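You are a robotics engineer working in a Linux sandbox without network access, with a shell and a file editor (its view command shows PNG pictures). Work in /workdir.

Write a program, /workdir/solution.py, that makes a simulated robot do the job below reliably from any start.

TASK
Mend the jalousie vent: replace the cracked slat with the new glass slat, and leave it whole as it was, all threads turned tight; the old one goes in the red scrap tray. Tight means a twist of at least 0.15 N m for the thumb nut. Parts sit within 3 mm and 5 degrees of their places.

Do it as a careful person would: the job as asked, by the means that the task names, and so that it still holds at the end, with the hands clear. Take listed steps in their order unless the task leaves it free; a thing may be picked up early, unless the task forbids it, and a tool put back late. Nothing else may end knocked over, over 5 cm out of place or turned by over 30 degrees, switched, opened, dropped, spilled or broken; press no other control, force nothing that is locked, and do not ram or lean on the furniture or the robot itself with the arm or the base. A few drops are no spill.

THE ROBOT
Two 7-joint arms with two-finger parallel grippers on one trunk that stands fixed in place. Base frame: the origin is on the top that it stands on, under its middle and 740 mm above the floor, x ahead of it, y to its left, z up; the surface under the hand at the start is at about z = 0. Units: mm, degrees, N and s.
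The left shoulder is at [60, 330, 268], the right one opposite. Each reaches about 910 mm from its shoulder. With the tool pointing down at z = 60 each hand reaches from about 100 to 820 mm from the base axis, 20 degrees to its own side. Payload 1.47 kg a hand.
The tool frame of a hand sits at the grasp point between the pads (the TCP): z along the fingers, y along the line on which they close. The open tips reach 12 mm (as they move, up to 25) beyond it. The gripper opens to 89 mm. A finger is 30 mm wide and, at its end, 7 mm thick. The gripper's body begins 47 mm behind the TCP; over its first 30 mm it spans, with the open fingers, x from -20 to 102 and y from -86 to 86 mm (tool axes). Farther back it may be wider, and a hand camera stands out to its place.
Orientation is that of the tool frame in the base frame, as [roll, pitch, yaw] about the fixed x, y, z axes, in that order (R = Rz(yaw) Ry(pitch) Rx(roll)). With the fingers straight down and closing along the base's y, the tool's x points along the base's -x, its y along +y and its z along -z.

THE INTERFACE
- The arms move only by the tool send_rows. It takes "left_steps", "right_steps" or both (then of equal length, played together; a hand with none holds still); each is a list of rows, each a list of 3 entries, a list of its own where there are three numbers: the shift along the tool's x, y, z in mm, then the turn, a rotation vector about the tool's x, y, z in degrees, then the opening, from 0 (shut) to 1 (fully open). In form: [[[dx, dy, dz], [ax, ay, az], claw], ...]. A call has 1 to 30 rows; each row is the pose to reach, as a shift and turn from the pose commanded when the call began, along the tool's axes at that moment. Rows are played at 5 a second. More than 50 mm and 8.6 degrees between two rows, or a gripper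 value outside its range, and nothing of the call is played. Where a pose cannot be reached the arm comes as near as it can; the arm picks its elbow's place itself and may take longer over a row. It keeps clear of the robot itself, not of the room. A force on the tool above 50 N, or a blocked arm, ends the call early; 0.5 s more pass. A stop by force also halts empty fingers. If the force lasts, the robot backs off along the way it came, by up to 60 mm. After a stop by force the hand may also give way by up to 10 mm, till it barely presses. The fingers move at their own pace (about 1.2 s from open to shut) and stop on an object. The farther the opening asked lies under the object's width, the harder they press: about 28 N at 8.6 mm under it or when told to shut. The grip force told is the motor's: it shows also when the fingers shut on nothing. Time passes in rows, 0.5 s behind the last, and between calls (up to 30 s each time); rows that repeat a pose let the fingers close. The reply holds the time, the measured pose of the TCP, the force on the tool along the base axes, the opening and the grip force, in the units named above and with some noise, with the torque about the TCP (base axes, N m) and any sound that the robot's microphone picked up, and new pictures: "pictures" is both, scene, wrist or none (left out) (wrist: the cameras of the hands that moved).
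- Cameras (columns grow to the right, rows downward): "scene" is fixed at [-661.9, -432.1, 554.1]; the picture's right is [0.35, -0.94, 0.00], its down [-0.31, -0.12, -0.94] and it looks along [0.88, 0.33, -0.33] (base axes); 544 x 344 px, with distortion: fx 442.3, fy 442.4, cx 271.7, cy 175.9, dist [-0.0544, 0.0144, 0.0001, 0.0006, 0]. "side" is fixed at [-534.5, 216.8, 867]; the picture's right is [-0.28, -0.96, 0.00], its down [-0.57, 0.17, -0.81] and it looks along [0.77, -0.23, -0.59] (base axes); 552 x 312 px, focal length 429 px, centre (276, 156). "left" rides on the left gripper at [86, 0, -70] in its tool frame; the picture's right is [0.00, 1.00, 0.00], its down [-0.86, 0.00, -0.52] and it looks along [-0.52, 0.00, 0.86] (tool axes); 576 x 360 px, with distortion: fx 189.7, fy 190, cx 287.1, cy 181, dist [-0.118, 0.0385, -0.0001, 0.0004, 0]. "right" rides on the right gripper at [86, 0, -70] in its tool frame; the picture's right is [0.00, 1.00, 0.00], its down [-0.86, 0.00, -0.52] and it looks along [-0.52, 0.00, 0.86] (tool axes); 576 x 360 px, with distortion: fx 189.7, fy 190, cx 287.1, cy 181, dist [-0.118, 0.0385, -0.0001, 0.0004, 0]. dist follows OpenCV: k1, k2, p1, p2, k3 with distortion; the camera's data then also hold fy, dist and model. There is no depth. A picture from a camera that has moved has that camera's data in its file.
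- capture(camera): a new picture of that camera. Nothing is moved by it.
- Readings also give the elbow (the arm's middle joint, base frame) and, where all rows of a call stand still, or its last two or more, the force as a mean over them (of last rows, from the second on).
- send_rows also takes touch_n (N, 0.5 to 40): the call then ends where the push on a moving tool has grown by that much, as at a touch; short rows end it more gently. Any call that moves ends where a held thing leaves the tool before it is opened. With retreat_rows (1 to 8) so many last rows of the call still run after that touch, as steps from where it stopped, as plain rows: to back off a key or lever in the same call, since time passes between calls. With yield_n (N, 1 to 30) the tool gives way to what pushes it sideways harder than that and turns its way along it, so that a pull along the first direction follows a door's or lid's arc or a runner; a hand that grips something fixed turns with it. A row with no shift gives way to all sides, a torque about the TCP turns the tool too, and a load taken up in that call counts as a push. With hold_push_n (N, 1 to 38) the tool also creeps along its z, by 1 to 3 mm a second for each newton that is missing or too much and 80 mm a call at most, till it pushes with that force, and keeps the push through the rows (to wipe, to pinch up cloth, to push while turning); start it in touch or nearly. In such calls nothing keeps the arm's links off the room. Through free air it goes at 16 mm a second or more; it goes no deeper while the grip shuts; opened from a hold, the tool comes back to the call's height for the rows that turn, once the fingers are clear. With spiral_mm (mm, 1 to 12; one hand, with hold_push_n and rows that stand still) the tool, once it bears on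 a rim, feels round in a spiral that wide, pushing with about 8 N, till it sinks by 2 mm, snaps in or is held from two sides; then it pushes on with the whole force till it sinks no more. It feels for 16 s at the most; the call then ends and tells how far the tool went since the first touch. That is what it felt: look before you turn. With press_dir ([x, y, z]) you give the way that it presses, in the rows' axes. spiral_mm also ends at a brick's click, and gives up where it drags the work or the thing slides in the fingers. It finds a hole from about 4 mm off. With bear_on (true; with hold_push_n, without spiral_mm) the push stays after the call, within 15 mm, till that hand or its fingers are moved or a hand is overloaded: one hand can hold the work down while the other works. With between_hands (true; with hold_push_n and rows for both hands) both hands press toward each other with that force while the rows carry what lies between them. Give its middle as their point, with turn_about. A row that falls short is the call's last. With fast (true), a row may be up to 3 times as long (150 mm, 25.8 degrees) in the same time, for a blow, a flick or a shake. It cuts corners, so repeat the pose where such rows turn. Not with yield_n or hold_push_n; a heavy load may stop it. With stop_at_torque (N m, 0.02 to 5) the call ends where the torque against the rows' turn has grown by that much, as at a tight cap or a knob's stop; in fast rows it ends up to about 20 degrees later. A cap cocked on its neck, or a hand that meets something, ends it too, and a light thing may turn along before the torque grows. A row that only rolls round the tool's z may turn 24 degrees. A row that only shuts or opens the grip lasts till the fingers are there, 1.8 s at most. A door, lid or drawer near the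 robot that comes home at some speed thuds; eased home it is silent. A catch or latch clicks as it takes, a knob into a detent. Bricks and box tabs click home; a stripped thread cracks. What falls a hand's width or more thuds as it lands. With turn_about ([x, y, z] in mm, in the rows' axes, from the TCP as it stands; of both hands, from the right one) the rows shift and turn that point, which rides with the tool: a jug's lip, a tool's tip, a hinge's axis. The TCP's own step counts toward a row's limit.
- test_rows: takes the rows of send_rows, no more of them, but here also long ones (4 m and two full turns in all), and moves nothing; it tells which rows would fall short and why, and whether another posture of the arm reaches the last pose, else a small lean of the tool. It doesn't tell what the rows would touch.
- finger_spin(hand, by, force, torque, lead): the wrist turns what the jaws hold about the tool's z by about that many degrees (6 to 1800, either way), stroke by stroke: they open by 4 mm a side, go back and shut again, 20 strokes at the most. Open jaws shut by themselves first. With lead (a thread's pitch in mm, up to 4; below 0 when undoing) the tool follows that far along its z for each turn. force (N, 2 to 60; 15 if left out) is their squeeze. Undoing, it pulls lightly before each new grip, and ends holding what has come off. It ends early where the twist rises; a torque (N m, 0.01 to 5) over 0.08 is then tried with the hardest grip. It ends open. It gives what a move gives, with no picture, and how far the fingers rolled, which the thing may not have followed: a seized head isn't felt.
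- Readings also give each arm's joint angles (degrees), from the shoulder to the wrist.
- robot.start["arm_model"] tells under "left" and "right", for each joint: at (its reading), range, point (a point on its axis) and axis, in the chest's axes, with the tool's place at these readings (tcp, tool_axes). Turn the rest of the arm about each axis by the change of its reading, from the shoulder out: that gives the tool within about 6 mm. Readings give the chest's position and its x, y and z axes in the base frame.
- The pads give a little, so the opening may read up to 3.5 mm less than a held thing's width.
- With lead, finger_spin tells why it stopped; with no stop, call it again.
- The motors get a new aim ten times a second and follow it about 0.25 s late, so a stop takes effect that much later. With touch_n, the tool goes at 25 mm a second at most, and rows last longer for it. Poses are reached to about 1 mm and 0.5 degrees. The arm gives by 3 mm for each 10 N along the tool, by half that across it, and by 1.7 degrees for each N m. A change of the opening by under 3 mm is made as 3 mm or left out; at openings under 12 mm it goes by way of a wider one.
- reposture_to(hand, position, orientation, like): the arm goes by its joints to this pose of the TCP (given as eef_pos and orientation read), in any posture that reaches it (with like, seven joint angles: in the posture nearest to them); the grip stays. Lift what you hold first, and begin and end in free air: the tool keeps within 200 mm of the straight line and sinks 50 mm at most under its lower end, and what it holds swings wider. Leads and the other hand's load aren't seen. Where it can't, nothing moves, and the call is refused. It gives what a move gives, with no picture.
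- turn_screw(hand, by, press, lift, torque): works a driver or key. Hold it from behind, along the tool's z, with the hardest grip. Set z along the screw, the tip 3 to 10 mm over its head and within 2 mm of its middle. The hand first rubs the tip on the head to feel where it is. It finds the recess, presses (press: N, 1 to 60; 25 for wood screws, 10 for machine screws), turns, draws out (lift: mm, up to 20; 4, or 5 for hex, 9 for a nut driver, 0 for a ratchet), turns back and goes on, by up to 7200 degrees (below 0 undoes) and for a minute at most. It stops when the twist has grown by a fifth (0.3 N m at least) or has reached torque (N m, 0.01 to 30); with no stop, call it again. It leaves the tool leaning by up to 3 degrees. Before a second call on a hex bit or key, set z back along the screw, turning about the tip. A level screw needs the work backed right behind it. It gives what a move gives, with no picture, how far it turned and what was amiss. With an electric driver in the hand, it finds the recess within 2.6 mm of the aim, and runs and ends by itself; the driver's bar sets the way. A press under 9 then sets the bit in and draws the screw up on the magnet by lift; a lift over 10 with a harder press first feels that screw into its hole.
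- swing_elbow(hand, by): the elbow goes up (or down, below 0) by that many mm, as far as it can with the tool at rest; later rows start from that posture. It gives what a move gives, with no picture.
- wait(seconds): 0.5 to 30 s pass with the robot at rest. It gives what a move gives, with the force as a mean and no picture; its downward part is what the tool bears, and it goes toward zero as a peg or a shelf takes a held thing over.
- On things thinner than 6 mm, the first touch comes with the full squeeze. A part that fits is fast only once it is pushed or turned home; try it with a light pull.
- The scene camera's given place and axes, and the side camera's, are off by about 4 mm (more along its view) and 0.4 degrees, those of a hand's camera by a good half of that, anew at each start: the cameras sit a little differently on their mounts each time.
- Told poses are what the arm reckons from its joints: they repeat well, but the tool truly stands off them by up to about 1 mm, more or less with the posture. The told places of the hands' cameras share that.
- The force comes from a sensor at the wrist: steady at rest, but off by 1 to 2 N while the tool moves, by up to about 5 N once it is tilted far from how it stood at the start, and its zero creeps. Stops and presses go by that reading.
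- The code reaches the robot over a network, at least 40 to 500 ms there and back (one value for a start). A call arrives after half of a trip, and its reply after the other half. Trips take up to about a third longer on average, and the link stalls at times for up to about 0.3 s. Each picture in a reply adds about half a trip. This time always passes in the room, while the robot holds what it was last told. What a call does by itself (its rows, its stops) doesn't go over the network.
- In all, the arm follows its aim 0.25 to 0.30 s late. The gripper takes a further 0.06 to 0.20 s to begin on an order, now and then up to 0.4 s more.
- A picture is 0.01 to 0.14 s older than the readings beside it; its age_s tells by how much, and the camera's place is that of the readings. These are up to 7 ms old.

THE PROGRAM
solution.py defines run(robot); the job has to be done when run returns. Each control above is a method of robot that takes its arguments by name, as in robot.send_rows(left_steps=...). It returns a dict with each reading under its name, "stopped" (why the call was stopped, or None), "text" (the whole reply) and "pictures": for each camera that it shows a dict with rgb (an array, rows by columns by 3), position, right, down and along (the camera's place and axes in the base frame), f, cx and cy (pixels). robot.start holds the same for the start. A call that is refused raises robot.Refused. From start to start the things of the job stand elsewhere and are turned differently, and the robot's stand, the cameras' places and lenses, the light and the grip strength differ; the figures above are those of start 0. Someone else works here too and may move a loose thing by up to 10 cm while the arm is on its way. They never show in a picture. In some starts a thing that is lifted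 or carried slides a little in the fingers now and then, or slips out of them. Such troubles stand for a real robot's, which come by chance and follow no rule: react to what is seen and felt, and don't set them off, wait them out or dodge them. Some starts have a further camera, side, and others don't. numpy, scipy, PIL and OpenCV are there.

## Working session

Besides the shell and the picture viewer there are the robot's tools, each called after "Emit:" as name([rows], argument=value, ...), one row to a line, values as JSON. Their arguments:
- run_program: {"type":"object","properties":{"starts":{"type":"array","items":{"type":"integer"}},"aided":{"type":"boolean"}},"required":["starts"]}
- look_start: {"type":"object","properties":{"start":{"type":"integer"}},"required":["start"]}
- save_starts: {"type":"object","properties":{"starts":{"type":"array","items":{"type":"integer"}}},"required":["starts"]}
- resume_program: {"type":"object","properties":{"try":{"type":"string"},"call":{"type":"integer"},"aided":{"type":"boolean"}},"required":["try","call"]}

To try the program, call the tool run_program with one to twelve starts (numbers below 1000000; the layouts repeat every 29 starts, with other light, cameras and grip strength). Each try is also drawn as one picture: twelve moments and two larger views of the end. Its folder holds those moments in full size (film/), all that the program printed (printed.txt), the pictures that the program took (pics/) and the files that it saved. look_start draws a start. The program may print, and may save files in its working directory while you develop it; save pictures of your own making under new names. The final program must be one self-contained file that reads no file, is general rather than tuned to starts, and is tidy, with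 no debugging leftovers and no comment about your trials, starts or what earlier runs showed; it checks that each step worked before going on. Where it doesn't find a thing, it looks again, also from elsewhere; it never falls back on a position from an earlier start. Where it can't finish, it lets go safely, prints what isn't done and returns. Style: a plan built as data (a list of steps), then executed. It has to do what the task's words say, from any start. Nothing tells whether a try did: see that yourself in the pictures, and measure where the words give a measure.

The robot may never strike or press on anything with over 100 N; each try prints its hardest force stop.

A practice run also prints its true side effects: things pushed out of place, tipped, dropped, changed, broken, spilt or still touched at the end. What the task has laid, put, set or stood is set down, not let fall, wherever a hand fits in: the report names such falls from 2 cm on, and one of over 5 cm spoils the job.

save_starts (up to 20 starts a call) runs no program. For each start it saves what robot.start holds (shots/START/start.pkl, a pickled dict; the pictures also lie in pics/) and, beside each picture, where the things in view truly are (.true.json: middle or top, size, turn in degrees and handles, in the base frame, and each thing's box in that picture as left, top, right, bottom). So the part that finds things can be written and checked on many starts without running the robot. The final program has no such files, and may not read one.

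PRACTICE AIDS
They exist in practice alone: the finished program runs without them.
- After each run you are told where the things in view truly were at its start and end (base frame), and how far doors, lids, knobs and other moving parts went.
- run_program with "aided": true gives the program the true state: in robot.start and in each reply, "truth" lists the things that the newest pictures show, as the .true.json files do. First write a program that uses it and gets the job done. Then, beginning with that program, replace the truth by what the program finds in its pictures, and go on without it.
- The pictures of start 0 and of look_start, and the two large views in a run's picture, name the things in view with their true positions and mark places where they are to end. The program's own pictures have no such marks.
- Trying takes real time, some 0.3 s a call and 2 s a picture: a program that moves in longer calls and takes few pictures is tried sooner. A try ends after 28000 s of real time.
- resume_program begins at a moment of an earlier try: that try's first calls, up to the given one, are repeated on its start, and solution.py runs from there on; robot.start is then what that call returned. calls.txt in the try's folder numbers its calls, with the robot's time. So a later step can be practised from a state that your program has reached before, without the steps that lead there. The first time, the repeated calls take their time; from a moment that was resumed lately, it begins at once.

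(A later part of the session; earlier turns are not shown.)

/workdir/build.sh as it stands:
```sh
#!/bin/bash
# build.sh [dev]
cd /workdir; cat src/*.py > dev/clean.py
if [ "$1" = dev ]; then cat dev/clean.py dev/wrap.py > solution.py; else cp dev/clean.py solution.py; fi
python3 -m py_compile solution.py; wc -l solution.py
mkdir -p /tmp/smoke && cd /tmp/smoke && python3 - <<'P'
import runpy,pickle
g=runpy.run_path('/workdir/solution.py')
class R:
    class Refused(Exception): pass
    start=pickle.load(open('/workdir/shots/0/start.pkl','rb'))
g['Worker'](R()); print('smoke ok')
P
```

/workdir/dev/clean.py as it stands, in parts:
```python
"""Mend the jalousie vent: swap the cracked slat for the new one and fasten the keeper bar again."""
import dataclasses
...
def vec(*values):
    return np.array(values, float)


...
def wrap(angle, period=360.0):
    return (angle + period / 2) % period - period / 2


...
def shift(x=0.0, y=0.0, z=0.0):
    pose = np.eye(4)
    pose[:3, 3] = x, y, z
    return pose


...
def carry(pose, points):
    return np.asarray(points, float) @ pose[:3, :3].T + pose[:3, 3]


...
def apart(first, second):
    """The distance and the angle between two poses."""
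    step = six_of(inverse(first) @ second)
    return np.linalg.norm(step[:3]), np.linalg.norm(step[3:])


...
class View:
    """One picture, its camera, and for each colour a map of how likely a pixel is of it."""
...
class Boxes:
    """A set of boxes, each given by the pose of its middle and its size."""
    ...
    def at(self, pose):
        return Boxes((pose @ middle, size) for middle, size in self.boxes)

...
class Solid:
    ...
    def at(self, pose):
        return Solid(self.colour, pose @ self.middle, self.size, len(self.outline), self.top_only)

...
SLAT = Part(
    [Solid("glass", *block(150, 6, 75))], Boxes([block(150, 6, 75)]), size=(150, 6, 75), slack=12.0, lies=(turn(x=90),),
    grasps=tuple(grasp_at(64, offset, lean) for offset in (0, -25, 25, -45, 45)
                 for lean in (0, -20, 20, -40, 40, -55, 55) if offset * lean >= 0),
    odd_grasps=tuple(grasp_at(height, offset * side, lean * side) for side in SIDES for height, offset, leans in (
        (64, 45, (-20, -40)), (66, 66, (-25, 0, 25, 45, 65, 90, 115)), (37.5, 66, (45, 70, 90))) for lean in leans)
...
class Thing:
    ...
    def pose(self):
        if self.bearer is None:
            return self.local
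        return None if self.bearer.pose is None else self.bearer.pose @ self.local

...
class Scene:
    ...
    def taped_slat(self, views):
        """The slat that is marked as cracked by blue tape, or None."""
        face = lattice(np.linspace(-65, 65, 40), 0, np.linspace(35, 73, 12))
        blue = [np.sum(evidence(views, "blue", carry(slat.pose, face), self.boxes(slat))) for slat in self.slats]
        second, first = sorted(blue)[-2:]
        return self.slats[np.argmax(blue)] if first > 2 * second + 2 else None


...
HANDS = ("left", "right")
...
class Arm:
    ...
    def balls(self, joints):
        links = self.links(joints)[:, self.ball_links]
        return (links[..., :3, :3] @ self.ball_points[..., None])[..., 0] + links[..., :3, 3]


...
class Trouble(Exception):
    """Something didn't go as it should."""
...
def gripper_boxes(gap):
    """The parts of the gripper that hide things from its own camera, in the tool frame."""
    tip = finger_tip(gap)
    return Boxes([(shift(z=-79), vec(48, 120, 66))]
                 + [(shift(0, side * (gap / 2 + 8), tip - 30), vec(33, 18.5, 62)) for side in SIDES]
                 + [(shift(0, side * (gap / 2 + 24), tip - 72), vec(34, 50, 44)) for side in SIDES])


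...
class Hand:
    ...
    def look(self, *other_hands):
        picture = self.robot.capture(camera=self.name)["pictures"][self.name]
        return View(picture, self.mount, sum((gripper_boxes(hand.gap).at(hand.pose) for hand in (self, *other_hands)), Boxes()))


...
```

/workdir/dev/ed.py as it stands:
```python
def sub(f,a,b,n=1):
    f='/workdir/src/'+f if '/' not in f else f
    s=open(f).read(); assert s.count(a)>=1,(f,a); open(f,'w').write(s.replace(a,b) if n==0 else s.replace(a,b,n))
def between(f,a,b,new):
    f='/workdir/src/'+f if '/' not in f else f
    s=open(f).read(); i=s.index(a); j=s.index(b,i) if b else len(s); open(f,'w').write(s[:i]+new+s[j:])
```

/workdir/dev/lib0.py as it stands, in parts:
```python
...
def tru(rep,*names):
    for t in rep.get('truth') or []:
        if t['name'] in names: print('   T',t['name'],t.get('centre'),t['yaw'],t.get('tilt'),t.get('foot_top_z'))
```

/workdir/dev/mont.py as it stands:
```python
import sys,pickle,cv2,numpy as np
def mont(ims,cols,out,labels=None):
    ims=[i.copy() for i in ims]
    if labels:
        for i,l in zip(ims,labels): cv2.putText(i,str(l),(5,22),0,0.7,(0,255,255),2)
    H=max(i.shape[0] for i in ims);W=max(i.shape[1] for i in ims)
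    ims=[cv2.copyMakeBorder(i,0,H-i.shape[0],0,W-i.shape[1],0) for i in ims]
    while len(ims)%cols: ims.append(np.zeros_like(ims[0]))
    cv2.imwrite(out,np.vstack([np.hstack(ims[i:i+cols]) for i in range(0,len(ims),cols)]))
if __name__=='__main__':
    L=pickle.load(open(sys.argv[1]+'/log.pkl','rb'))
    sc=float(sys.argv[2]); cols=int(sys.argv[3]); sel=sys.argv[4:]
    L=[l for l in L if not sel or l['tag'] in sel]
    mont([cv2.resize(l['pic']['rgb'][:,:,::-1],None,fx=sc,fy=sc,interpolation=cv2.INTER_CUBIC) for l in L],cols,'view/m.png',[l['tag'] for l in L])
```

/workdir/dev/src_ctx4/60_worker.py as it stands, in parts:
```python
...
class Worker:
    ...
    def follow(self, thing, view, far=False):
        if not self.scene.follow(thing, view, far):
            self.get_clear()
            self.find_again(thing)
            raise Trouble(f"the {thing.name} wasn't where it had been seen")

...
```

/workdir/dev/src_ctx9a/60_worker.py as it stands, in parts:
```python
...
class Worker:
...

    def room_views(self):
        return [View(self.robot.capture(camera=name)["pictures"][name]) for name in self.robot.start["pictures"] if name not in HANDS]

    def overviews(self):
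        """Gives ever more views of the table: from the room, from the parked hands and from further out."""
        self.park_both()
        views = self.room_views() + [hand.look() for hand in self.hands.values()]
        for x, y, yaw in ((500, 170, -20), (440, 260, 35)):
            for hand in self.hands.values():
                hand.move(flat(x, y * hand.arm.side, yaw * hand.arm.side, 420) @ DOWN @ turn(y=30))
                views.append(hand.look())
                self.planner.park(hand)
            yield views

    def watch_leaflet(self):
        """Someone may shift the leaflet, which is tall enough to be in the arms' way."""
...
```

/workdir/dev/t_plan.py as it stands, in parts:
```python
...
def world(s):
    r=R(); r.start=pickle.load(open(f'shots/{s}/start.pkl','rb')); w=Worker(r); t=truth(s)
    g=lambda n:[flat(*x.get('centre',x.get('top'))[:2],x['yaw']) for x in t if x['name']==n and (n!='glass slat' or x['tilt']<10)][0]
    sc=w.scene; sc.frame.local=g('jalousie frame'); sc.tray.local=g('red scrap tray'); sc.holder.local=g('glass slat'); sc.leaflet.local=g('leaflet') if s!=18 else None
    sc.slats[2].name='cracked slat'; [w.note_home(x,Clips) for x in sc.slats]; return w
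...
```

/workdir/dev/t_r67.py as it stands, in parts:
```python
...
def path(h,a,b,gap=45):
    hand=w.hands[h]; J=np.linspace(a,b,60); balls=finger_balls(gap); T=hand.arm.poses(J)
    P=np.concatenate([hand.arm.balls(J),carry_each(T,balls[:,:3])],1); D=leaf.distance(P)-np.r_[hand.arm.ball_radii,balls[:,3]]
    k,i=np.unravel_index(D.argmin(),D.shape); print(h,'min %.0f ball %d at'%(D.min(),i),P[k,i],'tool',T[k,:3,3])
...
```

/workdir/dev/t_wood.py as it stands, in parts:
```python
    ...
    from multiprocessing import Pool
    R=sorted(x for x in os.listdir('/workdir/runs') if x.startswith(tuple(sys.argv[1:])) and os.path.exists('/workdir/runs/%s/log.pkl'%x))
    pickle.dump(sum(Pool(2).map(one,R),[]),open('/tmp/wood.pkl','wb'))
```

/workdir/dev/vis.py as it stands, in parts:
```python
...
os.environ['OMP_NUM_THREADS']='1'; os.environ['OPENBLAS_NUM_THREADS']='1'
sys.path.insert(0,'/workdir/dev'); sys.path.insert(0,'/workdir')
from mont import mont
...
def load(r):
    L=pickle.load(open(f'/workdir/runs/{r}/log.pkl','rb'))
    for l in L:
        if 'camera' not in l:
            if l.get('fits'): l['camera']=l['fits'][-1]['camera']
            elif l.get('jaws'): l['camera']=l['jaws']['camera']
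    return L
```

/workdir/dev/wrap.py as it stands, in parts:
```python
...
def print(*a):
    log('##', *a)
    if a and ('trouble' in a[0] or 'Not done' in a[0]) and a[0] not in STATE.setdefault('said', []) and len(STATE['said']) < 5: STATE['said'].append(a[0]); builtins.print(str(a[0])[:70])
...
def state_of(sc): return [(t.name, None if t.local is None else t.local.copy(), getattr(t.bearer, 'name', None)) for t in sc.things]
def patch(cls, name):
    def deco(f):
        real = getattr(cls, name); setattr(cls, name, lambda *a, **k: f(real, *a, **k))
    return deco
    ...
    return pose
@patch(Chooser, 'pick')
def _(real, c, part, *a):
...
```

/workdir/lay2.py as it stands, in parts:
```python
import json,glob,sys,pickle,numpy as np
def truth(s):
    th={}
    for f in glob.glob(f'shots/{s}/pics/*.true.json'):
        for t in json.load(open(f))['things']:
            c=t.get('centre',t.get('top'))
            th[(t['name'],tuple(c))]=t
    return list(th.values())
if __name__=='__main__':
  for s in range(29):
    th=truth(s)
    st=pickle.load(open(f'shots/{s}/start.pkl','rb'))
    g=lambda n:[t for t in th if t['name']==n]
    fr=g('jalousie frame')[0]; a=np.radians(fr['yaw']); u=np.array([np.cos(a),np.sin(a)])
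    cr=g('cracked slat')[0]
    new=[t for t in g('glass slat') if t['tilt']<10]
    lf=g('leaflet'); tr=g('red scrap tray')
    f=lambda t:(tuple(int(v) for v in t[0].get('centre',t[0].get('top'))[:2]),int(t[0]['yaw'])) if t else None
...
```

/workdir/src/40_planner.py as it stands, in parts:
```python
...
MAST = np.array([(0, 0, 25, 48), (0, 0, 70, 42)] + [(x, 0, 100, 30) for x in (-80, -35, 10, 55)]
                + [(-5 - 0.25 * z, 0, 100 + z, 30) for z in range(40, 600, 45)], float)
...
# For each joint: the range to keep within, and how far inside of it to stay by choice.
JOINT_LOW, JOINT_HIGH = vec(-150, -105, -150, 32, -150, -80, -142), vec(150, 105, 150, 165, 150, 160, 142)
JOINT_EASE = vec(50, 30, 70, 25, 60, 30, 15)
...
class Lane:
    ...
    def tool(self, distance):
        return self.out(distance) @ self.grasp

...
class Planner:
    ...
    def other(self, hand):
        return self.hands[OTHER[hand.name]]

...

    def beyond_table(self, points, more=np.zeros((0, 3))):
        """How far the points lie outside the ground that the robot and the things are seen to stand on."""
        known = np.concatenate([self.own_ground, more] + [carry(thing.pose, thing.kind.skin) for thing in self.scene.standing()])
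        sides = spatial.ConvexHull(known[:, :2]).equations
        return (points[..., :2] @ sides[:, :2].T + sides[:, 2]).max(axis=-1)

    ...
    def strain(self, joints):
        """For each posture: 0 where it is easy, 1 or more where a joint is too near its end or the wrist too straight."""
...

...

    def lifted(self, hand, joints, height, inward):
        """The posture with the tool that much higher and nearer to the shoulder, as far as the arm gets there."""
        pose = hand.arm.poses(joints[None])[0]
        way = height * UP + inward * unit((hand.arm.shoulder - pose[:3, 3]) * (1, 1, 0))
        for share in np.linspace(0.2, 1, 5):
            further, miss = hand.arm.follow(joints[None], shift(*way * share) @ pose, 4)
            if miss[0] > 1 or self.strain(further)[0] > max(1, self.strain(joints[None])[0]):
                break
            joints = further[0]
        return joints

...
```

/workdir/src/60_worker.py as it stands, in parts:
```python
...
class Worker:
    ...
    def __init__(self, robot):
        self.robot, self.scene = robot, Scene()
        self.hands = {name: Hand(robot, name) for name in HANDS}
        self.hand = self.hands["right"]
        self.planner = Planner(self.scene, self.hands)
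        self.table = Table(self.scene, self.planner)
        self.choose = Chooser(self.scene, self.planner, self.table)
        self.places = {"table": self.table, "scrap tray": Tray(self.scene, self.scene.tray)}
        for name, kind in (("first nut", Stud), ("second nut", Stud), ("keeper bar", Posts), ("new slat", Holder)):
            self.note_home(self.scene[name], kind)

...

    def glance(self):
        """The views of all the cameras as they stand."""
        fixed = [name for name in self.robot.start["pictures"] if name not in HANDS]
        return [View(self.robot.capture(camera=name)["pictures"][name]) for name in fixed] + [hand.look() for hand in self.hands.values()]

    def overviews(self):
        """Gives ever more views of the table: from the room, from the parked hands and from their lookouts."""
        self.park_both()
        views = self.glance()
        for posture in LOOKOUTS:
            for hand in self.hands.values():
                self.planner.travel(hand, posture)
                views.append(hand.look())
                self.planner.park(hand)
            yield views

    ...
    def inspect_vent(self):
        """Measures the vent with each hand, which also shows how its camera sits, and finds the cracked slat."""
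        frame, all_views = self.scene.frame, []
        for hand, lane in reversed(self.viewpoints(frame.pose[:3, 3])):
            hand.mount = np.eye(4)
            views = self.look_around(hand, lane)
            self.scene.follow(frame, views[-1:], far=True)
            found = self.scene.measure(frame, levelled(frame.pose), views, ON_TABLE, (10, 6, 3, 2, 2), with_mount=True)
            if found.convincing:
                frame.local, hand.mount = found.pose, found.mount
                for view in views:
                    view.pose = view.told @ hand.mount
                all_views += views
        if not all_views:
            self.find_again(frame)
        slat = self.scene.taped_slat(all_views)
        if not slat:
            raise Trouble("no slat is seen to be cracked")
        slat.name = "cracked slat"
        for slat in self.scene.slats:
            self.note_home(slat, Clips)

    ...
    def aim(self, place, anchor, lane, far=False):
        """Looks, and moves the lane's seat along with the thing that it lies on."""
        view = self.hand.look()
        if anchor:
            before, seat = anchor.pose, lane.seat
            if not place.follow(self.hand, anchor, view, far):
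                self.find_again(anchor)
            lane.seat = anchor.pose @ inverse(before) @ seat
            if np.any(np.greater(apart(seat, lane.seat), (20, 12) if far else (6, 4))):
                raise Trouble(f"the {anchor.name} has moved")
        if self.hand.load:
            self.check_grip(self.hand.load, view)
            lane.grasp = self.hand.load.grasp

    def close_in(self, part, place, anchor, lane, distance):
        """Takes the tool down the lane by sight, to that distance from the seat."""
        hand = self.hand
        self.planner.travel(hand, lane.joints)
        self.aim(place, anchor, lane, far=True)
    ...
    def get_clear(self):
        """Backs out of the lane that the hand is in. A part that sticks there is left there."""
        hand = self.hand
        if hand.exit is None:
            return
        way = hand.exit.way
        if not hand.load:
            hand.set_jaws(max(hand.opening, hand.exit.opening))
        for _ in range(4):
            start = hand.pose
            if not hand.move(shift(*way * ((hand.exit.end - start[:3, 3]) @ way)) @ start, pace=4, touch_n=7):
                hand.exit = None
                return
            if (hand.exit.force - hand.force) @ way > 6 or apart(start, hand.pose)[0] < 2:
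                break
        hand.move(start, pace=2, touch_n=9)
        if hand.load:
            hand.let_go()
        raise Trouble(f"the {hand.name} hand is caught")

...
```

View /workdir/view/m.png

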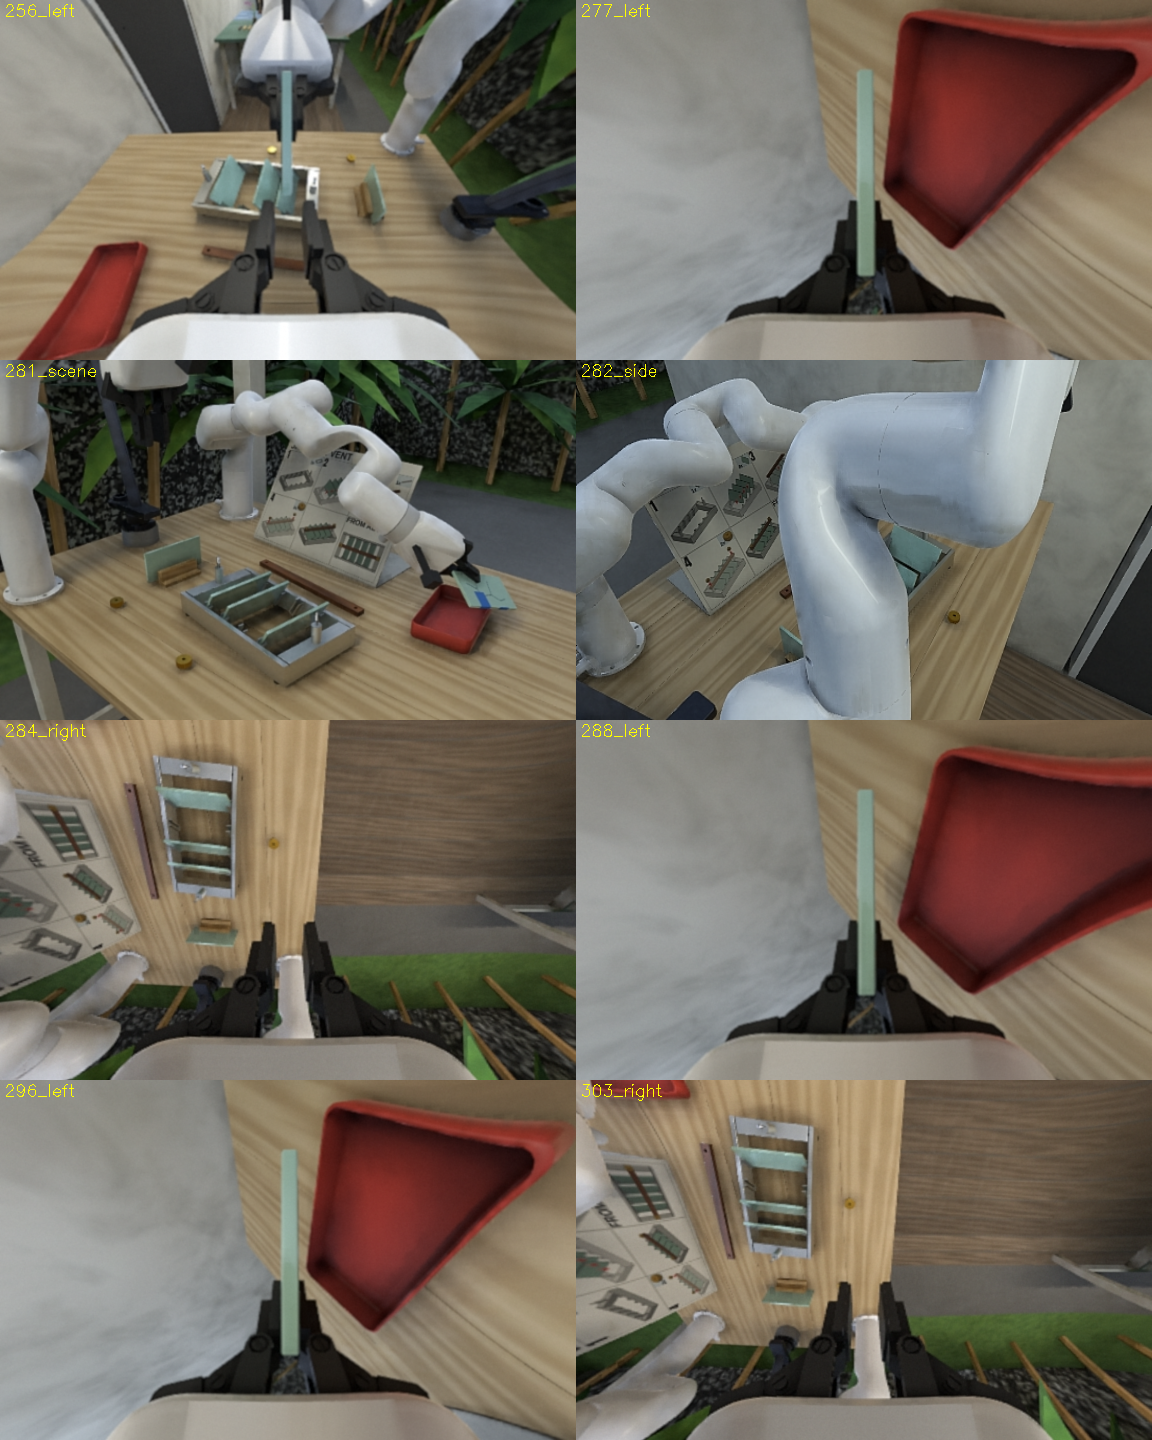

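```bash
cd /workdir; cat > /tmp/j3.py <<'E'
import sys; sys.path.insert(0,'/workdir/dev')
from vis import *
np.set_printoptions(precision=0)
out=[];n=0;runs=0
for r in sorted(os.listdir('/workdir/runs')):
    if not os.path.exists('/workdir/runs/%s/log.pkl'%r) or r<'016': continue
    L=load(r); runs+=1; line=[]
    for k,l in enumerate(L):
        j=l.get('jaws')
        if j and 'slat' in j['name'] and l['truth']:
            P=j['after']; mid=(P@SLAT.middle)[:3,3]; c=[t for t in l['truth'] if t['name'] in('glass slat','cracked slat') and np.linalg.norm(np.subtract(t['centre'],mid))<60]
            if not c: continue
            t=min(c,key=lambda t:np.linalg.norm(np.subtract(t['centre'],mid))); n+=1
            e=(mid-t['centre'])@j['tool'][:3,:3]; z=carry(P,SLAT.skin)[:,2]; ez=vec(z.min(),z.max())-t['foot_top_z']
            out.append(dict(run=r,tag=l['tag'],l={a:l[a] for a in l if a!='truth'},t=t,e=e,ez=ez))
            if np.linalg.norm(e)>4.5 or np.abs(ez).max()>5: line.append('%s %s%d e%s ez%s'%(l['tag'],j['name'][0],j['n'],e,ez))
    if line: print(r,' | '.join(line)[:330])
pickle.dump(out,open('/tmp/slatjaws.pkl','wb')); print(n,runs)
E
python3 /tmp/j3.py
```

```text
Traceback (most recent call last):
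  File "/tmp/j3.py", line 16, in <module>
    if np.linalg.norm(e)>4.5 or np.abs(ez).max()>5: line.append('%s %s%d e%s ez%s'%(l['tag'],j['name'][0],j['n'],e,ez))
                                                                                                          ~^^^^^
KeyError: 'n'
```

```bash
cd /workdir; sed -i "s/j\['n'\]/j.get('n',0)/" /tmp/j3.py; python3 /tmp/j3.py
```

```text
017_start62 187 c0 e[-5. -0. -4.] ez[ 1. -3.] | 204 c0 e[-6.  0.  4.] ez[0. 3.] | 223 c0 e[-3.  1. -5.] ez[ 4. -0.]
017_start66 204 n0 e[-3.  0. -3.] ez[ 7. -1.] | 207 n0 e[-2.  0. -2.] ez[ 6. -1.]
017_start69 242 n0 e[-0.  1. -6.] ez[5. 4.] | 245 n0 e[-1.  0. -5.] ez[5. 4.]
017_start77 174 c0 e[-14.  -1.  -0.] ez[3. 3.] | 204 n0 e[-4. -0. -1.] ez[7. 1.] | 207 n0 e[-4. -1. -1.] ez[ 8. -1.] | 215 n0 e[-4. -1. -1.] ez[ 7. -0.] | 218 n0 e[-4. -1. -1.] ez[6. 0.] | 227 n0 e[-7.  0. -3.] ez[13. -1.] | 230 n0 e[-6. -1. -2.] ez[12. -1.] | 238 n0 e[-6.  0. -3.] ez[11. -1.] | 241 n0 e[-6.  0. -3.] ez[12.  0.] | 249 n0 e[
019_start88 234 c0 e[-10.   0. -17.] ez[24. -0.] | 249 c0 e[-12.   0. -19.] ez[27.  1.] | 266 c0 e[-25.   1. -31.] ez[46. 16.] | 316 c0 e[-29.   1. -34.] ez[43.  1.] | 341 c0 e[-14.  -0. -23.] ez[28.  0.]
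019_start90 267 c0 e[-16.   0. -23.] ez[27. 18.] | 290 c0 e[-16.   0. -23.] ez[28. 18.] | 313 c0 e[-18.  -0. -25.] ez[31. 18.] | 336 c0 e[-18.   1. -26.] ez[32. 19.] | 360 c0 e[-22.  -0. -29.] ez[-1. 70.] | 381 c0 e[-32.   0. -35.] ez[56. 18.] | 404 c0 e[-34.   0. -35.] ez[58. 19.]
019_start92 346 c0 e[-14.   0. -21.] ez[29.  0.] | 366 c0 e[-16.   0. -22.] ez[32. -0.] | 389 c0 e[-16.   1. -22.] ez[33.  1.] | 410 c0 e[-19.  -0. -25.] ez[32. 18.] | 434 c0 e[-20.   1. -26.] ez[44. -1.] | 455 c0 e[-20.   1. -26.] ez[37. -0.] | 478 c0 e[-20.   0. -26.] ez[38. -0.] | 503 c0 e[-24.   0. -29.] ez[43. 17.] | 523 c0 e[-27.  -0.
019_start94 256 c0 e[-16.  -2. -21.] ez[34. -1.] | 277 c0 e[-18.  -0. -24.] ez[42. -0.] | 297 c0 e[-18.  -1. -25.] ez[43. -1.] | 320 c0 e[-19.  -1. -26.] ez[46.  1.] | 343 c0 e[-20.  -1. -27.] ez[47. -0.] | 367 c0 e[-21.  -0. -26.] ez[48. -2.] | 389 c0 e[-17.  -1. -25.] ez[41. -1.] | 416 c0 e[-17.  -1. -25.] ez[43. -1.] | 442 c0 e[-19.   1.
019_start95 425 s0 e[ 1. -1. -6.] ez[4. 4.]
019_start97 276 n0 e[ -5.  -0. -10.] ez[13. -0.]
020_start12 183 c1 e[-4.  1. -4.] ez[2. 4.] | 186 c1 e[-4. -0. -4.] ez[ 7. -2.]
020_start15 222 n1 e[ 0. -0. 18.] ez[-19. -16.] | 225 n1 e[ 1.  0. 14.] ez[-11. -12.] | 228 n1 e[ 5. -0. 13.] ez[-11. -13.]
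020_start17 192 c1 e[-7. -1. -6.] ez[2. 8.]
020_start20 188 c1 e[-4.  0.  5.] ez[-1. -1.]
020_start22 219 n1 e[-1. -0. -5.] ez[4. 5.] | 222 n1 e[ 1.  1. -5.] ez[5. 5.]
020_start23 228 c1 e[-1. -0. 12.] ez[-26.  10.] | 231 c1 e[-1. -0. 12.] ez[  6. -19.] | 234 c1 e[-1. -0. 13.] ez[ 16. -31.] | 237 c1 e[-2. -0. 12.] ez[ 16. -31.]
020_start24 191 c1 e[-3. -1. -5.] ez[5. 6.] | 201 c1 e[ 1. -2. -8.] ez[8. 5.] | 204 c1 e[-3. -0. -6.] ez[2. 7.]
020_start27 186 c1 e[-5. -0. -5.] ez[3. 5.] | 189 c1 e[-3. -0. -6.] ez[4. 4.]
021_start119 209 c1 e[-18.   1.  -0.] ez[4. 5.]
021_start41 235 n1 e[-0.  1. -5.] ez[5. 4.] | 238 n1 e[-1.  0. -6.] ez[4. 6.]
021_start44 242 c1 e[-11.  -0.  -3.] ez[3. 5.]
021_start46 207 c1 e[-17.  -0.  -0.] ez[3. 4.]
022_start131 583 s1 e[-3. -0. -2.] ez[-0.  6.]
022_start132 404 n1 e[-5.  0.  1.] ez[-4.  5.]
022_start133 206 c1 e[-16.  -0.  -1.] ez[3. 5.] | 395 n1 e[-0.  1.  3.] ez[-5.  1.]
022_start136 214 c1 e[-23.  -1. -24.] ez[48. 10.] | 217 c1 e[-16.  -1. -24.] ez[30.  3.] | 225 c1 e[-11.   0. -23.] ez[26.  4.] | 233 c1 e[-11.  -0. -24.] ez[29.  2.] | 237 c1 e[-11.  -0. -24.] ez[30.  1.] | 245 c1 e[-11.  -1. -23.] ez[30.  0.] | 253 c1 e[-10.  -0. -23.] ez[32. -1.] | 256 c1 e[-10.  -0. -23.] ez[36. -2.] | 264 c1 e[ -8.  -1.
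022_start141 235 n1 e[-4.  0. -0.] ez[-2.  5.] | 334 n1 e[-0.  0. -3.] ez[-4.  8.] | 337 n1 e[-4.  1. -2.] ez[ 5. -2.]
022_start142 391 c2 e[-7. -1. -8.] ez[10.  1.] | 403 c1 e[-7. -6. -8.] ez[16.  4.] | 484 n1 e[-1.  1. -5.] ez[4. 4.] | 739 s1 e[-6.  0.  0.] ez[-1.  3.]
022_start143 406 n1 e[3. 0. 3.] ez[-9. -0.]
022_start144 289 c1 e[-1.  0.  1.] ez[-6.  3.]
024_start133 208 c1 e[-17.   1.   0.] ez[3. 5.] | 507 n1 e[-5. -2.  1.] ez[-3.  2.]
024_start134 224 c1 e[-5.  1.  0.] ez[-2.  3.] | 227 c1 e[-6.  1. -0.] ez[ 2. -1.]
024_start136 356 c1 e[-10.  -1. -19.] ez[39. -1.] | 359 c1 e[-12.  -0. -18.] ez[26.  0.] | 367 c1 e[-13.  -0. -18.] ez[28. -1.] | 370 c1 e[-14.  -0. -19.] ez[30. -2.] | 378 c1 e[-12.  -0. -19.] ez[28. -1.] | 387 c1 e[-12.  -0. -18.] ez[31. -3.] | 388 c1 e[-12.  -1. -18.] ez[30. -3.] | 393 c1 e[-12.   1. -18.] ez[30. -3.] | 394 c1 e[-12.   1.
024_start142 297 n1 e[-0.  0. -5.] ez[4. 5.]
024_start147 196 c1 e[ -1.   2. -20.] ez[15. 17.] | 199 c1 e[ -2.   2. -20.] ez[19.  9.] | 202 c1 e[ -0.   2. -21.] ez[16. 11.] | 238 n1 e[ -5.   1. -17.] ez[17. 20.] | 242 n1 e[ -8.  -1. -16.] ez[18. 15.] | 250 n1 e[ -2.  -3. -17.] ez[18. 14.] | 254 n1 e[ -2.  -3. -17.] ez[12. 14.] | 257 n1 e[  3.  -1. -17.] ez[19.  6.] | 268 n1 e[  8.   0.
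024_start149 402 c1 e[-1. -1. -4.] ez[2. 5.] | 403 c1 e[-1. -1. -4.] ez[2. 5.] | 405 c1 e[-0.  0. -6.] ez[6. 1.] | 624 s1 e[  0.   0. -19.] ez[12. 12.] | 627 s1 e[  2.  -1. -20.] ez[18.  7.] | 689 s1 e[-1.  0. -5.] ez[3. 4.] | 692 s1 e[-3. -0. -8.] ez[2. 8.]
616 63
```

```bash
cd /workdir; cat src/20_views.py; sed -n 1,200p src/10_geometry.py; python3 -c "
import pickle; s=pickle.load(open('shots/0/start.pkl','rb')); print(s['arm_model']['left']['range'])"; sed -n 80,90p dev/wrap.py | cut -c1-200
```

```text
# ---------------------------------------------------------------- pictures

# The shades of each colour as log(red / green), log(blue / green) and log(green), told from those of the table's wood.
WOOD = vec(0.15, -0.27, 5.0)
COLOURS = {
    "yellow": [(0.08, -0.5, 0.2), (0.15, -0.9, -0.4), (-0.03, -0.27, 0.3)],
    "brown": [(0.17, 0.08, -0.6), (0.24, -0.1, -1), (0.06, 0.24, -0.2)],
    "red": [(0.54, 0.09, -0.8)],
    "glass": [(-0.26, 0.1, -0.2), (-0.18, 0.01, -0.3), (-0.27, 0.13, 0.3)],
    "white": [(-0.11, 0.22, 0.5), (-0.1, 0.17, 0.5)],
    "blue": [(-0.5, 0.6, -0.5)],
    "glare": [(-0.14, -0.02, 0.75)],
    "other": [(0.01, 0, 0.3), (0.08, -0.2, -0.6), (0, 0.04, 0.3), (-0.28, -0.3, -0.9), (-0.11, 0.15, -1.7), (-0.38, -0.05, -0.7), (0.02, -0.15, -0.7)]}
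COLOUR_SCALE = vec(1.0, 1.0, 0.12)


def sample(image, pixels):
    """The image's values at these pixels, which lie along the last axis."""
    grid = pixels.reshape(len(pixels), -1, 2).astype(np.float32)
    values = cv2.remap(image, grid, None, cv2.INTER_LINEAR, borderMode=cv2.BORDER_REPLICATE)
    return values.reshape(pixels.shape[:-1] + image.shape[2:])


def colour_cast(tones):
    """The table's tone in this light: the commonest of those that wood may have."""
    guesses = np.r_[np.zeros((1, 3)), tones[::17][np.linalg.norm(tones[::17], axis=1) < 0.22]]
    common = np.sum(spatial.distance.cdist(guesses, tones[::3]) < 0.05, axis=1)
    cast = guesses[np.argmax((common + 20) * np.exp(-50 * np.square(guesses).sum(axis=1)))]
    for reach in (0.08, 0.06):
        near = tones[np.linalg.norm(tones - cast, axis=1) < reach]
        cast = np.median(near, axis=0) if len(near) > 100 else cast
    return cast


class View:
    """One picture, its camera, and for each colour a map of how likely a pixel is of it."""

    def __init__(self, picture, mount=np.eye(4), hidden_by=None):
        self.rgb = picture["rgb"].astype(np.float32)
        self.told = np.eye(4)
        self.told[:3] = np.column_stack([picture[key] for key in ("right", "down", "along", "position")])
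        self.pose = self.told @ mount
        self.focal = vec(picture["f"], picture.get("fy", picture["f"]))
        self.centre = vec(picture["cx"], picture["cy"])
        self.distortion = picture.get("dist", [0.0] * 5)
        self.hidden_by = hidden_by or Boxes()
        tone = np.log(cv2.GaussianBlur(self.rgb, (0, 0), 0.6) + 8)
        tone = np.stack([tone[..., 0] - tone[..., 1], tone[..., 2] - tone[..., 1], tone[..., 1]], axis=-1)
        tone = (tone - WOOD) * COLOUR_SCALE
        tone = tone.reshape(-1, 3) - colour_cast(tone[::4, ::4].reshape(-1, 3))
        misses = np.array([spatial.distance.cdist(np.multiply(shades, COLOUR_SCALE), tone, "sqeuclidean").min(axis=0)
                           for shades in COLOURS.values()], np.float32).reshape(len(COLOURS), *self.rgb.shape[:2])
        odds = np.exp((misses.min(axis=0) - misses) / 0.005)
        self.maps = dict(zip(COLOURS, odds / odds.sum(axis=0)))
        self.maps["glass"] += self.maps["blue"] + self.maps["glare"]
        self.maps["yellow"] += 0.6 * self.maps["glare"]

    def project(self, points, pose=None):
        """The pixels of the points, and which of them lie in the picture."""
        local = carry(inverse(self.pose if pose is None else pose), points)
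        ray = local[..., :2] / np.maximum(local[..., 2:], 1.0)
        x, y = ray[..., 0], ray[..., 1]
        k1, k2, p1, p2, k3 = self.distortion
        r2 = x * x + y * y
        skew = np.stack([2 * p1 * x * y + p2 * (r2 + 2 * x * x), p1 * (r2 + 2 * y * y) + 2 * p2 * x * y], axis=-1)
        pixels = (ray * (1 + r2 * (k1 + r2 * (k2 + r2 * k3)))[..., None] + skew) * self.focal + self.centre
        inside = np.all((pixels > 3) & (pixels < vec(*self.rgb.shape[1::-1]) - 4), axis=-1)
        return pixels, inside & (local[..., 2] > 10) & (r2 < 5)

    def rays(self):
        """The way that every other pixel looks, in the base frame."""
        columns, rows = np.meshgrid(*(np.arange(0.5, length, 2) for length in self.rgb.shape[1::-1]))
        pixels = (np.stack([columns, rows], axis=-1) - self.centre) / self.focal
        ideal = cv2.undistortPoints(pixels.reshape(-1, 1, 2), np.eye(3), vec(*self.distortion)).reshape(pixels.shape)
        return unit(np.dstack([ideal, np.ones_like(rows)])) @ self.pose[:3, :3].T


# ---------------------------------------------------------------- geometry

UP = np.array([0.0, 0.0, 1.0])


def vec(*values):
    return np.array(values, float)


def unit(v):
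    return v / np.linalg.norm(v, axis=-1, keepdims=True)


def wrap(angle, period=360.0):
    return (angle + period / 2) % period - period / 2


def heading(v):
    return math.degrees(math.atan2(v[1], v[0]))


def shift(x=0.0, y=0.0, z=0.0):
    pose = np.eye(4)
    pose[:3, 3] = x, y, z
    return pose


def turn(x=0.0, y=0.0, z=0.0):
    """The pose that turns by a rotation vector, in degrees."""
    pose = np.eye(4)
    pose[:3, :3] = cv2.Rodrigues(np.radians(vec(x, y, z)))[0]
    return pose


def flat(x, y, yaw, z=0.0):
    return shift(x, y, z) @ turn(z=yaw)


def nudge(six):
    return shift(*six[:3]) @ turn(*six[3:])


def nudges(sixes):
    poses = np.tile(np.eye(4), (len(sixes), 1, 1))
    poses[:, :3, 3], poses[:, :3, :3] = sixes[:, :3], Rotation.from_rotvec(sixes[:, 3:], degrees=True).as_matrix()
    return poses


def six_of(pose):
    return np.r_[pose[:3, 3], Rotation.from_matrix(pose[:3, :3]).as_rotvec(degrees=True)]


def inverse(pose):
    return np.linalg.inv(pose)


def carry(pose, points):
    return np.asarray(points, float) @ pose[:3, :3].T + pose[:3, 3]


def carry_each(poses, points):
    return points @ poses[:, :3, :3].transpose(0, 2, 1) + poses[:, None, :3, 3]


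def raised(pose, height):
    return shift(z=height) @ pose


def yaw_of(pose):
    return heading(pose[:3, 0])


def levelled(pose):
    return flat(*pose[:2, 3], yaw_of(pose))


def tilt_of(pose):
    return math.degrees(math.acos(np.clip(pose[2, 2], -1, 1)))


def apart(first, second):
    """The distance and the angle between two poses."""
    step = six_of(inverse(first) @ second)
    return np.linalg.norm(step[:3]), np.linalg.norm(step[3:])


def lattice(xs, ys, zs):
    return np.array(list(itertools.product(np.atleast_1d(xs), np.atleast_1d(ys), np.atleast_1d(zs))), float)


DOWN = turn(x=180)
[[-175.0, 175.0], [-116.0, 118.0], [-175.0, 175.0], [-3.0, 181.0], [-175.0, 175.0], [-95.0, 178.0], [-175.0, 175.0]]
@patch(Scene, 'follow_in_jaws')
def _(real, sc, part, view):
    before = part.pose; real(sc, part, view)
    log('   jaws@%s %s d%s %s %s' % (PICS[-1]['tag'], part.name, r1(six_of(inverse(before) @ part.pose)), quality(), true_of(part, part.pose)))
    PICS[-1]['jaws'] = dict(n=len(view), name=part.name, before=before, after=part.pose, tool=part.bearer.pose)
@patch(Scene, 'find_lost')
def _(real, sc, part, views, around, reach, seats=()):
    PICS[-1]['lost'] = dict(name=part.name, n=len(views), around=around, reach=reach, seats=seats, things=state_of(sc))
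    pose = real(sc, part, views, around, reach, seats)
    log('   lost@%s %s %s %s %s' % (PICS[-1]['tag'], part.name, pose is not None and p6(pose @ part.kind.middle), quality(), true_of(part, pose)))
    return pose
```

```bash
cd /workdir; python3 - <<'E'
import sys; sys.path.insert(0,'dev')
from ed import *
sub('40_planner.py','vec(-150, -105, -150, 32, -150, -80, -142)','vec(-150, -105, -150, 38, -150, -80, -142)')
sub('40_planner.py','''    def beyond_table(''','''    def bulk(self, eye):
        """Boxes that roughly cover the robot, but for the hand that bears the eye."""
        arms = [np.c_[hand.arm.balls(hand.joints[None])[0], hand.arm.ball_radii] for hand in self.hands.values()]
        cubes = [(shift(*ball[:3]), np.full(3, 1.6 * ball[3])) for ball in np.concatenate([MAST] + arms) if math.dist(ball[:3], eye) > 140]
        return sum((gripper_boxes(hand.gap).at(hand.pose) for hand in self.hands.values()), Boxes(cubes))

    def beyond_table(''')
sub('40_planner.py','''    def lifted(self''','''    def in_reach(self, hand, lane):
        """Whether the arm, as it stands, can follow a lane that has been moved since it was chosen."""
        joints, miss = hand.arm.follow(np.tile(hand.joints, (2, 1)), np.array([lane.tool(lane.depth), lane.tool(0)]), 12)
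        return miss.max() < 1 and self.strain(joints).max() < 1.2

    def lifted(self''')
sub('60_worker.py','''        self.hand = self.hands["right"]
''','''        self.hand = self.hands["right"]
        self.mounts = {name: np.eye(4) for name in robot.start["pictures"] if name not in HANDS}
''')
between('60_worker.py','    def glance(self):','    def overviews','''    def room_views(self):
        return [View(self.robot.capture(camera=name)["pictures"][name], mount) for name, mount in self.mounts.items()]

    def glance(self):
        """The views of all the cameras as they stand."""
        return self.room_views() + [hand.look() for hand in self.hands.values()]

    def onlookers(self):
        """The views from the room and from the idle hand, with what the robot hides in them."""
        views = self.room_views() + [self.planner.other(self.hand).look()]
        for view in views:
            view.hidden_by = self.planner.bulk(view.pose[:3, 3])
        return views

''')
sub('60_worker.py','''            lane.grasp = self.hand.load.grasp
''','''            lane.grasp = self.hand.load.grasp
            if far and self.hand.load.kind is SLAT:
                self.onlookers()
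        if not self.planner.in_reach(self.hand, lane):
            raise Trouble("the way in has to be chosen anew")
''')
sub('60_worker.py','''        slat = self.scene.taped_slat(all_views)
''','''        self.onlookers()
        slat = self.scene.taped_slat(all_views)
''')
sub('60_worker.py','''            if (hand.exit.force - hand.force) @ way > 6 or apart(start, hand.pose)[0] < 2:
''','''            drag = hand.exit.force - hand.force
            if drag @ way > 6 or np.linalg.norm(drag) > 5 and apart(start, hand.pose)[0] < 2:
''')
sub('dev/wrap.py','''@patch(Chooser, 'pick')''','''@patch(Worker, 'onlookers')
def _(real, w):
    views = real(w); part = w.hand.load
    PICS[-1]['onlookers'] = dict(n=len(views), things=state_of(w.scene), hand=w.hand.name, load=part and part.name, gaps={k: h.gap for k, h in w.hands.items()},
                                 poses={k: h.pose for k, h in w.hands.items()}, joints={k: h.joints for k, h in w.hands.items()})
    return views
@patch(Chooser, 'pick')''')
E
./build.sh dev; python3 dev/t_plan.py > /tmp/tplan2.txt; cut -c1-150 /tmp/tplan2.txt
```

```text
2236 solution.py
smoke ok
 0 27s 37 n78/27 v0.0 v0.0 L1/0 L1/1 L0/1 L0/0b52 L0/0s70 L0/0 L0/1 L0/1
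 1 57s 54 n65/29 v0.0 v0.0 R1/0 R1/1 R0/0 OVER[ 6. 20.][-51. -20.]4.1,0.1 L0/1b52 R1/0s70 R0/0 R0/1 R0/1
 2 27s 46 n52/27 v0.4 v0.0 L1/1 R1/1 R0/1 R0/0b52 R0/0s70 R0/0 L0/1 R0/1
 3 25s 50 n52/31 v0.8 v0.0 R2/0 L1/2 L0/12 R0/0b52 R0/0s70 L2/0 R0/2 L0/1
 4 55s 54 n60/25 v0.0 v0.0 L1/0 R1/1 R0/1 OVER[31. 20.][ 6. 20.]3.4,0.5 L1/0b52 R0/1s70 R0/0 L0/1 R0/1
 5 24s 42 n45/23 v0.8 v0.0 L1/1 R2/1 L0/2 R1/0b52 R0/1s70 L0/0 L0/1 R0/2
 6 27s 48 n45/31 v0.4 v0.0 L1/0 R1/0 R0/2 R0/0b52 R0/0s70 R0/0 L0/1 R0/1
 7 30s 43 n75/24 v0.0 v0.0 R1/0 R1/2 L0/1 R0/2b52 R0/0s70 L0/0 R0/1 R0/1
 8 52s 49 n39/13 v2.9 v0.0 L1/2 L1/1 L0/7 R0/0b52 R0/0s70 L3/0 L0/1 L0/1
 9 26s 49 n63/29 v0.8 v0.0 L1/1 R1/1 L0/2 R0/0b52 R0/0s70 L0/0 L0/1 R0/1
10 29s 46 n63/29 v0.1 v0.0 R1/0 R1/0 L0/0 R0/0b52 R0/0s70 L0/0 R0/1 R0/1
11 27s 46 n57/30 v1.0 v0.0 R3/2s48 R1/1 R0/2 R0/0b52 L1/0s70 R1/0 R0/3s48 R0/1
12 24s 47 n66/24 v0.8 v0.0 R1/0 L1/1 L0/1 R1/0b52 R0/1s70 L0/0 R0/1 L0/1
13 57s 48 n53/29 v0.0 v0.0 R1/0 L1/0 L0/1 OVER[-0. -0.][51. 20.]4.9,0.2 L0/0b52 R0/0s70 L0/0 R0/1 L0/1
14 26s 43 n71/42 v0.4 v0.0 L1/0 R1/2 L0/0 R0/0b52 R1/0s70 L0/0 L0/1 R0/1
15 29s 38 n49/24 v0.0 v0.0 L1/0 R1/0 R0/0 L0/0b52 L0/0s70 L0/0 L0/1 R0/1
16 28s 41 n69/30 v0.0 v0.0 L1/0 L1/0 L0/0 L0/2b45 L0/0s70 L0/0 L0/1 L0/1
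17 22s 50 n45/26 v0.9 v0.3 L1/1 R1/1 L0/1 R0/0b52 R0/0s70 L0/0 L0/1 R0/1
18 25s 37 n999/30 v0.3 v0.1 L1/0 L1/0 R0/0 R0/1b52 R0/0s70 R0/0 L0/1 L0/1
19 27s 49 n40/42 v1.3 v0.0 R1/1 R1/0 R0/2 R0/0b52 L2/0s70 R0/0 R0/1 R0/1
20 27s 58 n57/28 v0.9 v0.0 R1/0 L1/1 L0/4 R0/0b52 R0/0s70 L0/0 R0/1 L0/1
21 24s 37 n75/37 v0.3 v0.0 R1/0 L1/1 L0/0 L0/1b52 L0/0s70 L0/0 R0/1 L0/1
22 24s 44 n37/25 v0.5 v0.0 L1/1 R1/0 R1/2 R0/0b52 R0/0s70 R0/1 L0/1 R0/1
23 24s 54 n43/39 v0.6 v0.0 R1/0 R1/1 L0/1 R0/0b52 R0/0s70 L0/0 R0/1 R0/1
24 29s 44 n50/29 v0.2 v0.0 L1/0 L1/1 L0/2 L0/1b52 L0/0s70 L0/0 L0/1 L0/1
25 27s 41 n114/22 v0.0 v0.0 R1/0 R1/2 L0/1 R0/0b52 R0/0s70 L0/0 R0/1 R1/1
26 61s 46 n31/28 v0.0 v0.0 L1/0 R1/0 R0/0 OVER[-0. -0.][-45.   0.]5.4,0.3 R0/0b52 L2/0s70 L0/0 L0/1 R0/1
27 28s 39 n61/32 v0.0 v0.0 L1/0 R1/1 R0/1 R0/2b52 R0/0s70 R0/0 R0/1 R0/1
28 29s 37 n83/28 v0.0 v0.0 L1/0 R1/2 R0/1 R0/1b52 R0/0s70 R0/0 L0/1 R0/1
```

```bash
cd /workdir; ls dev/trial.py 2>/dev/null; ./build.sh dev
```

```text
2236 solution.py
smoke ok
```

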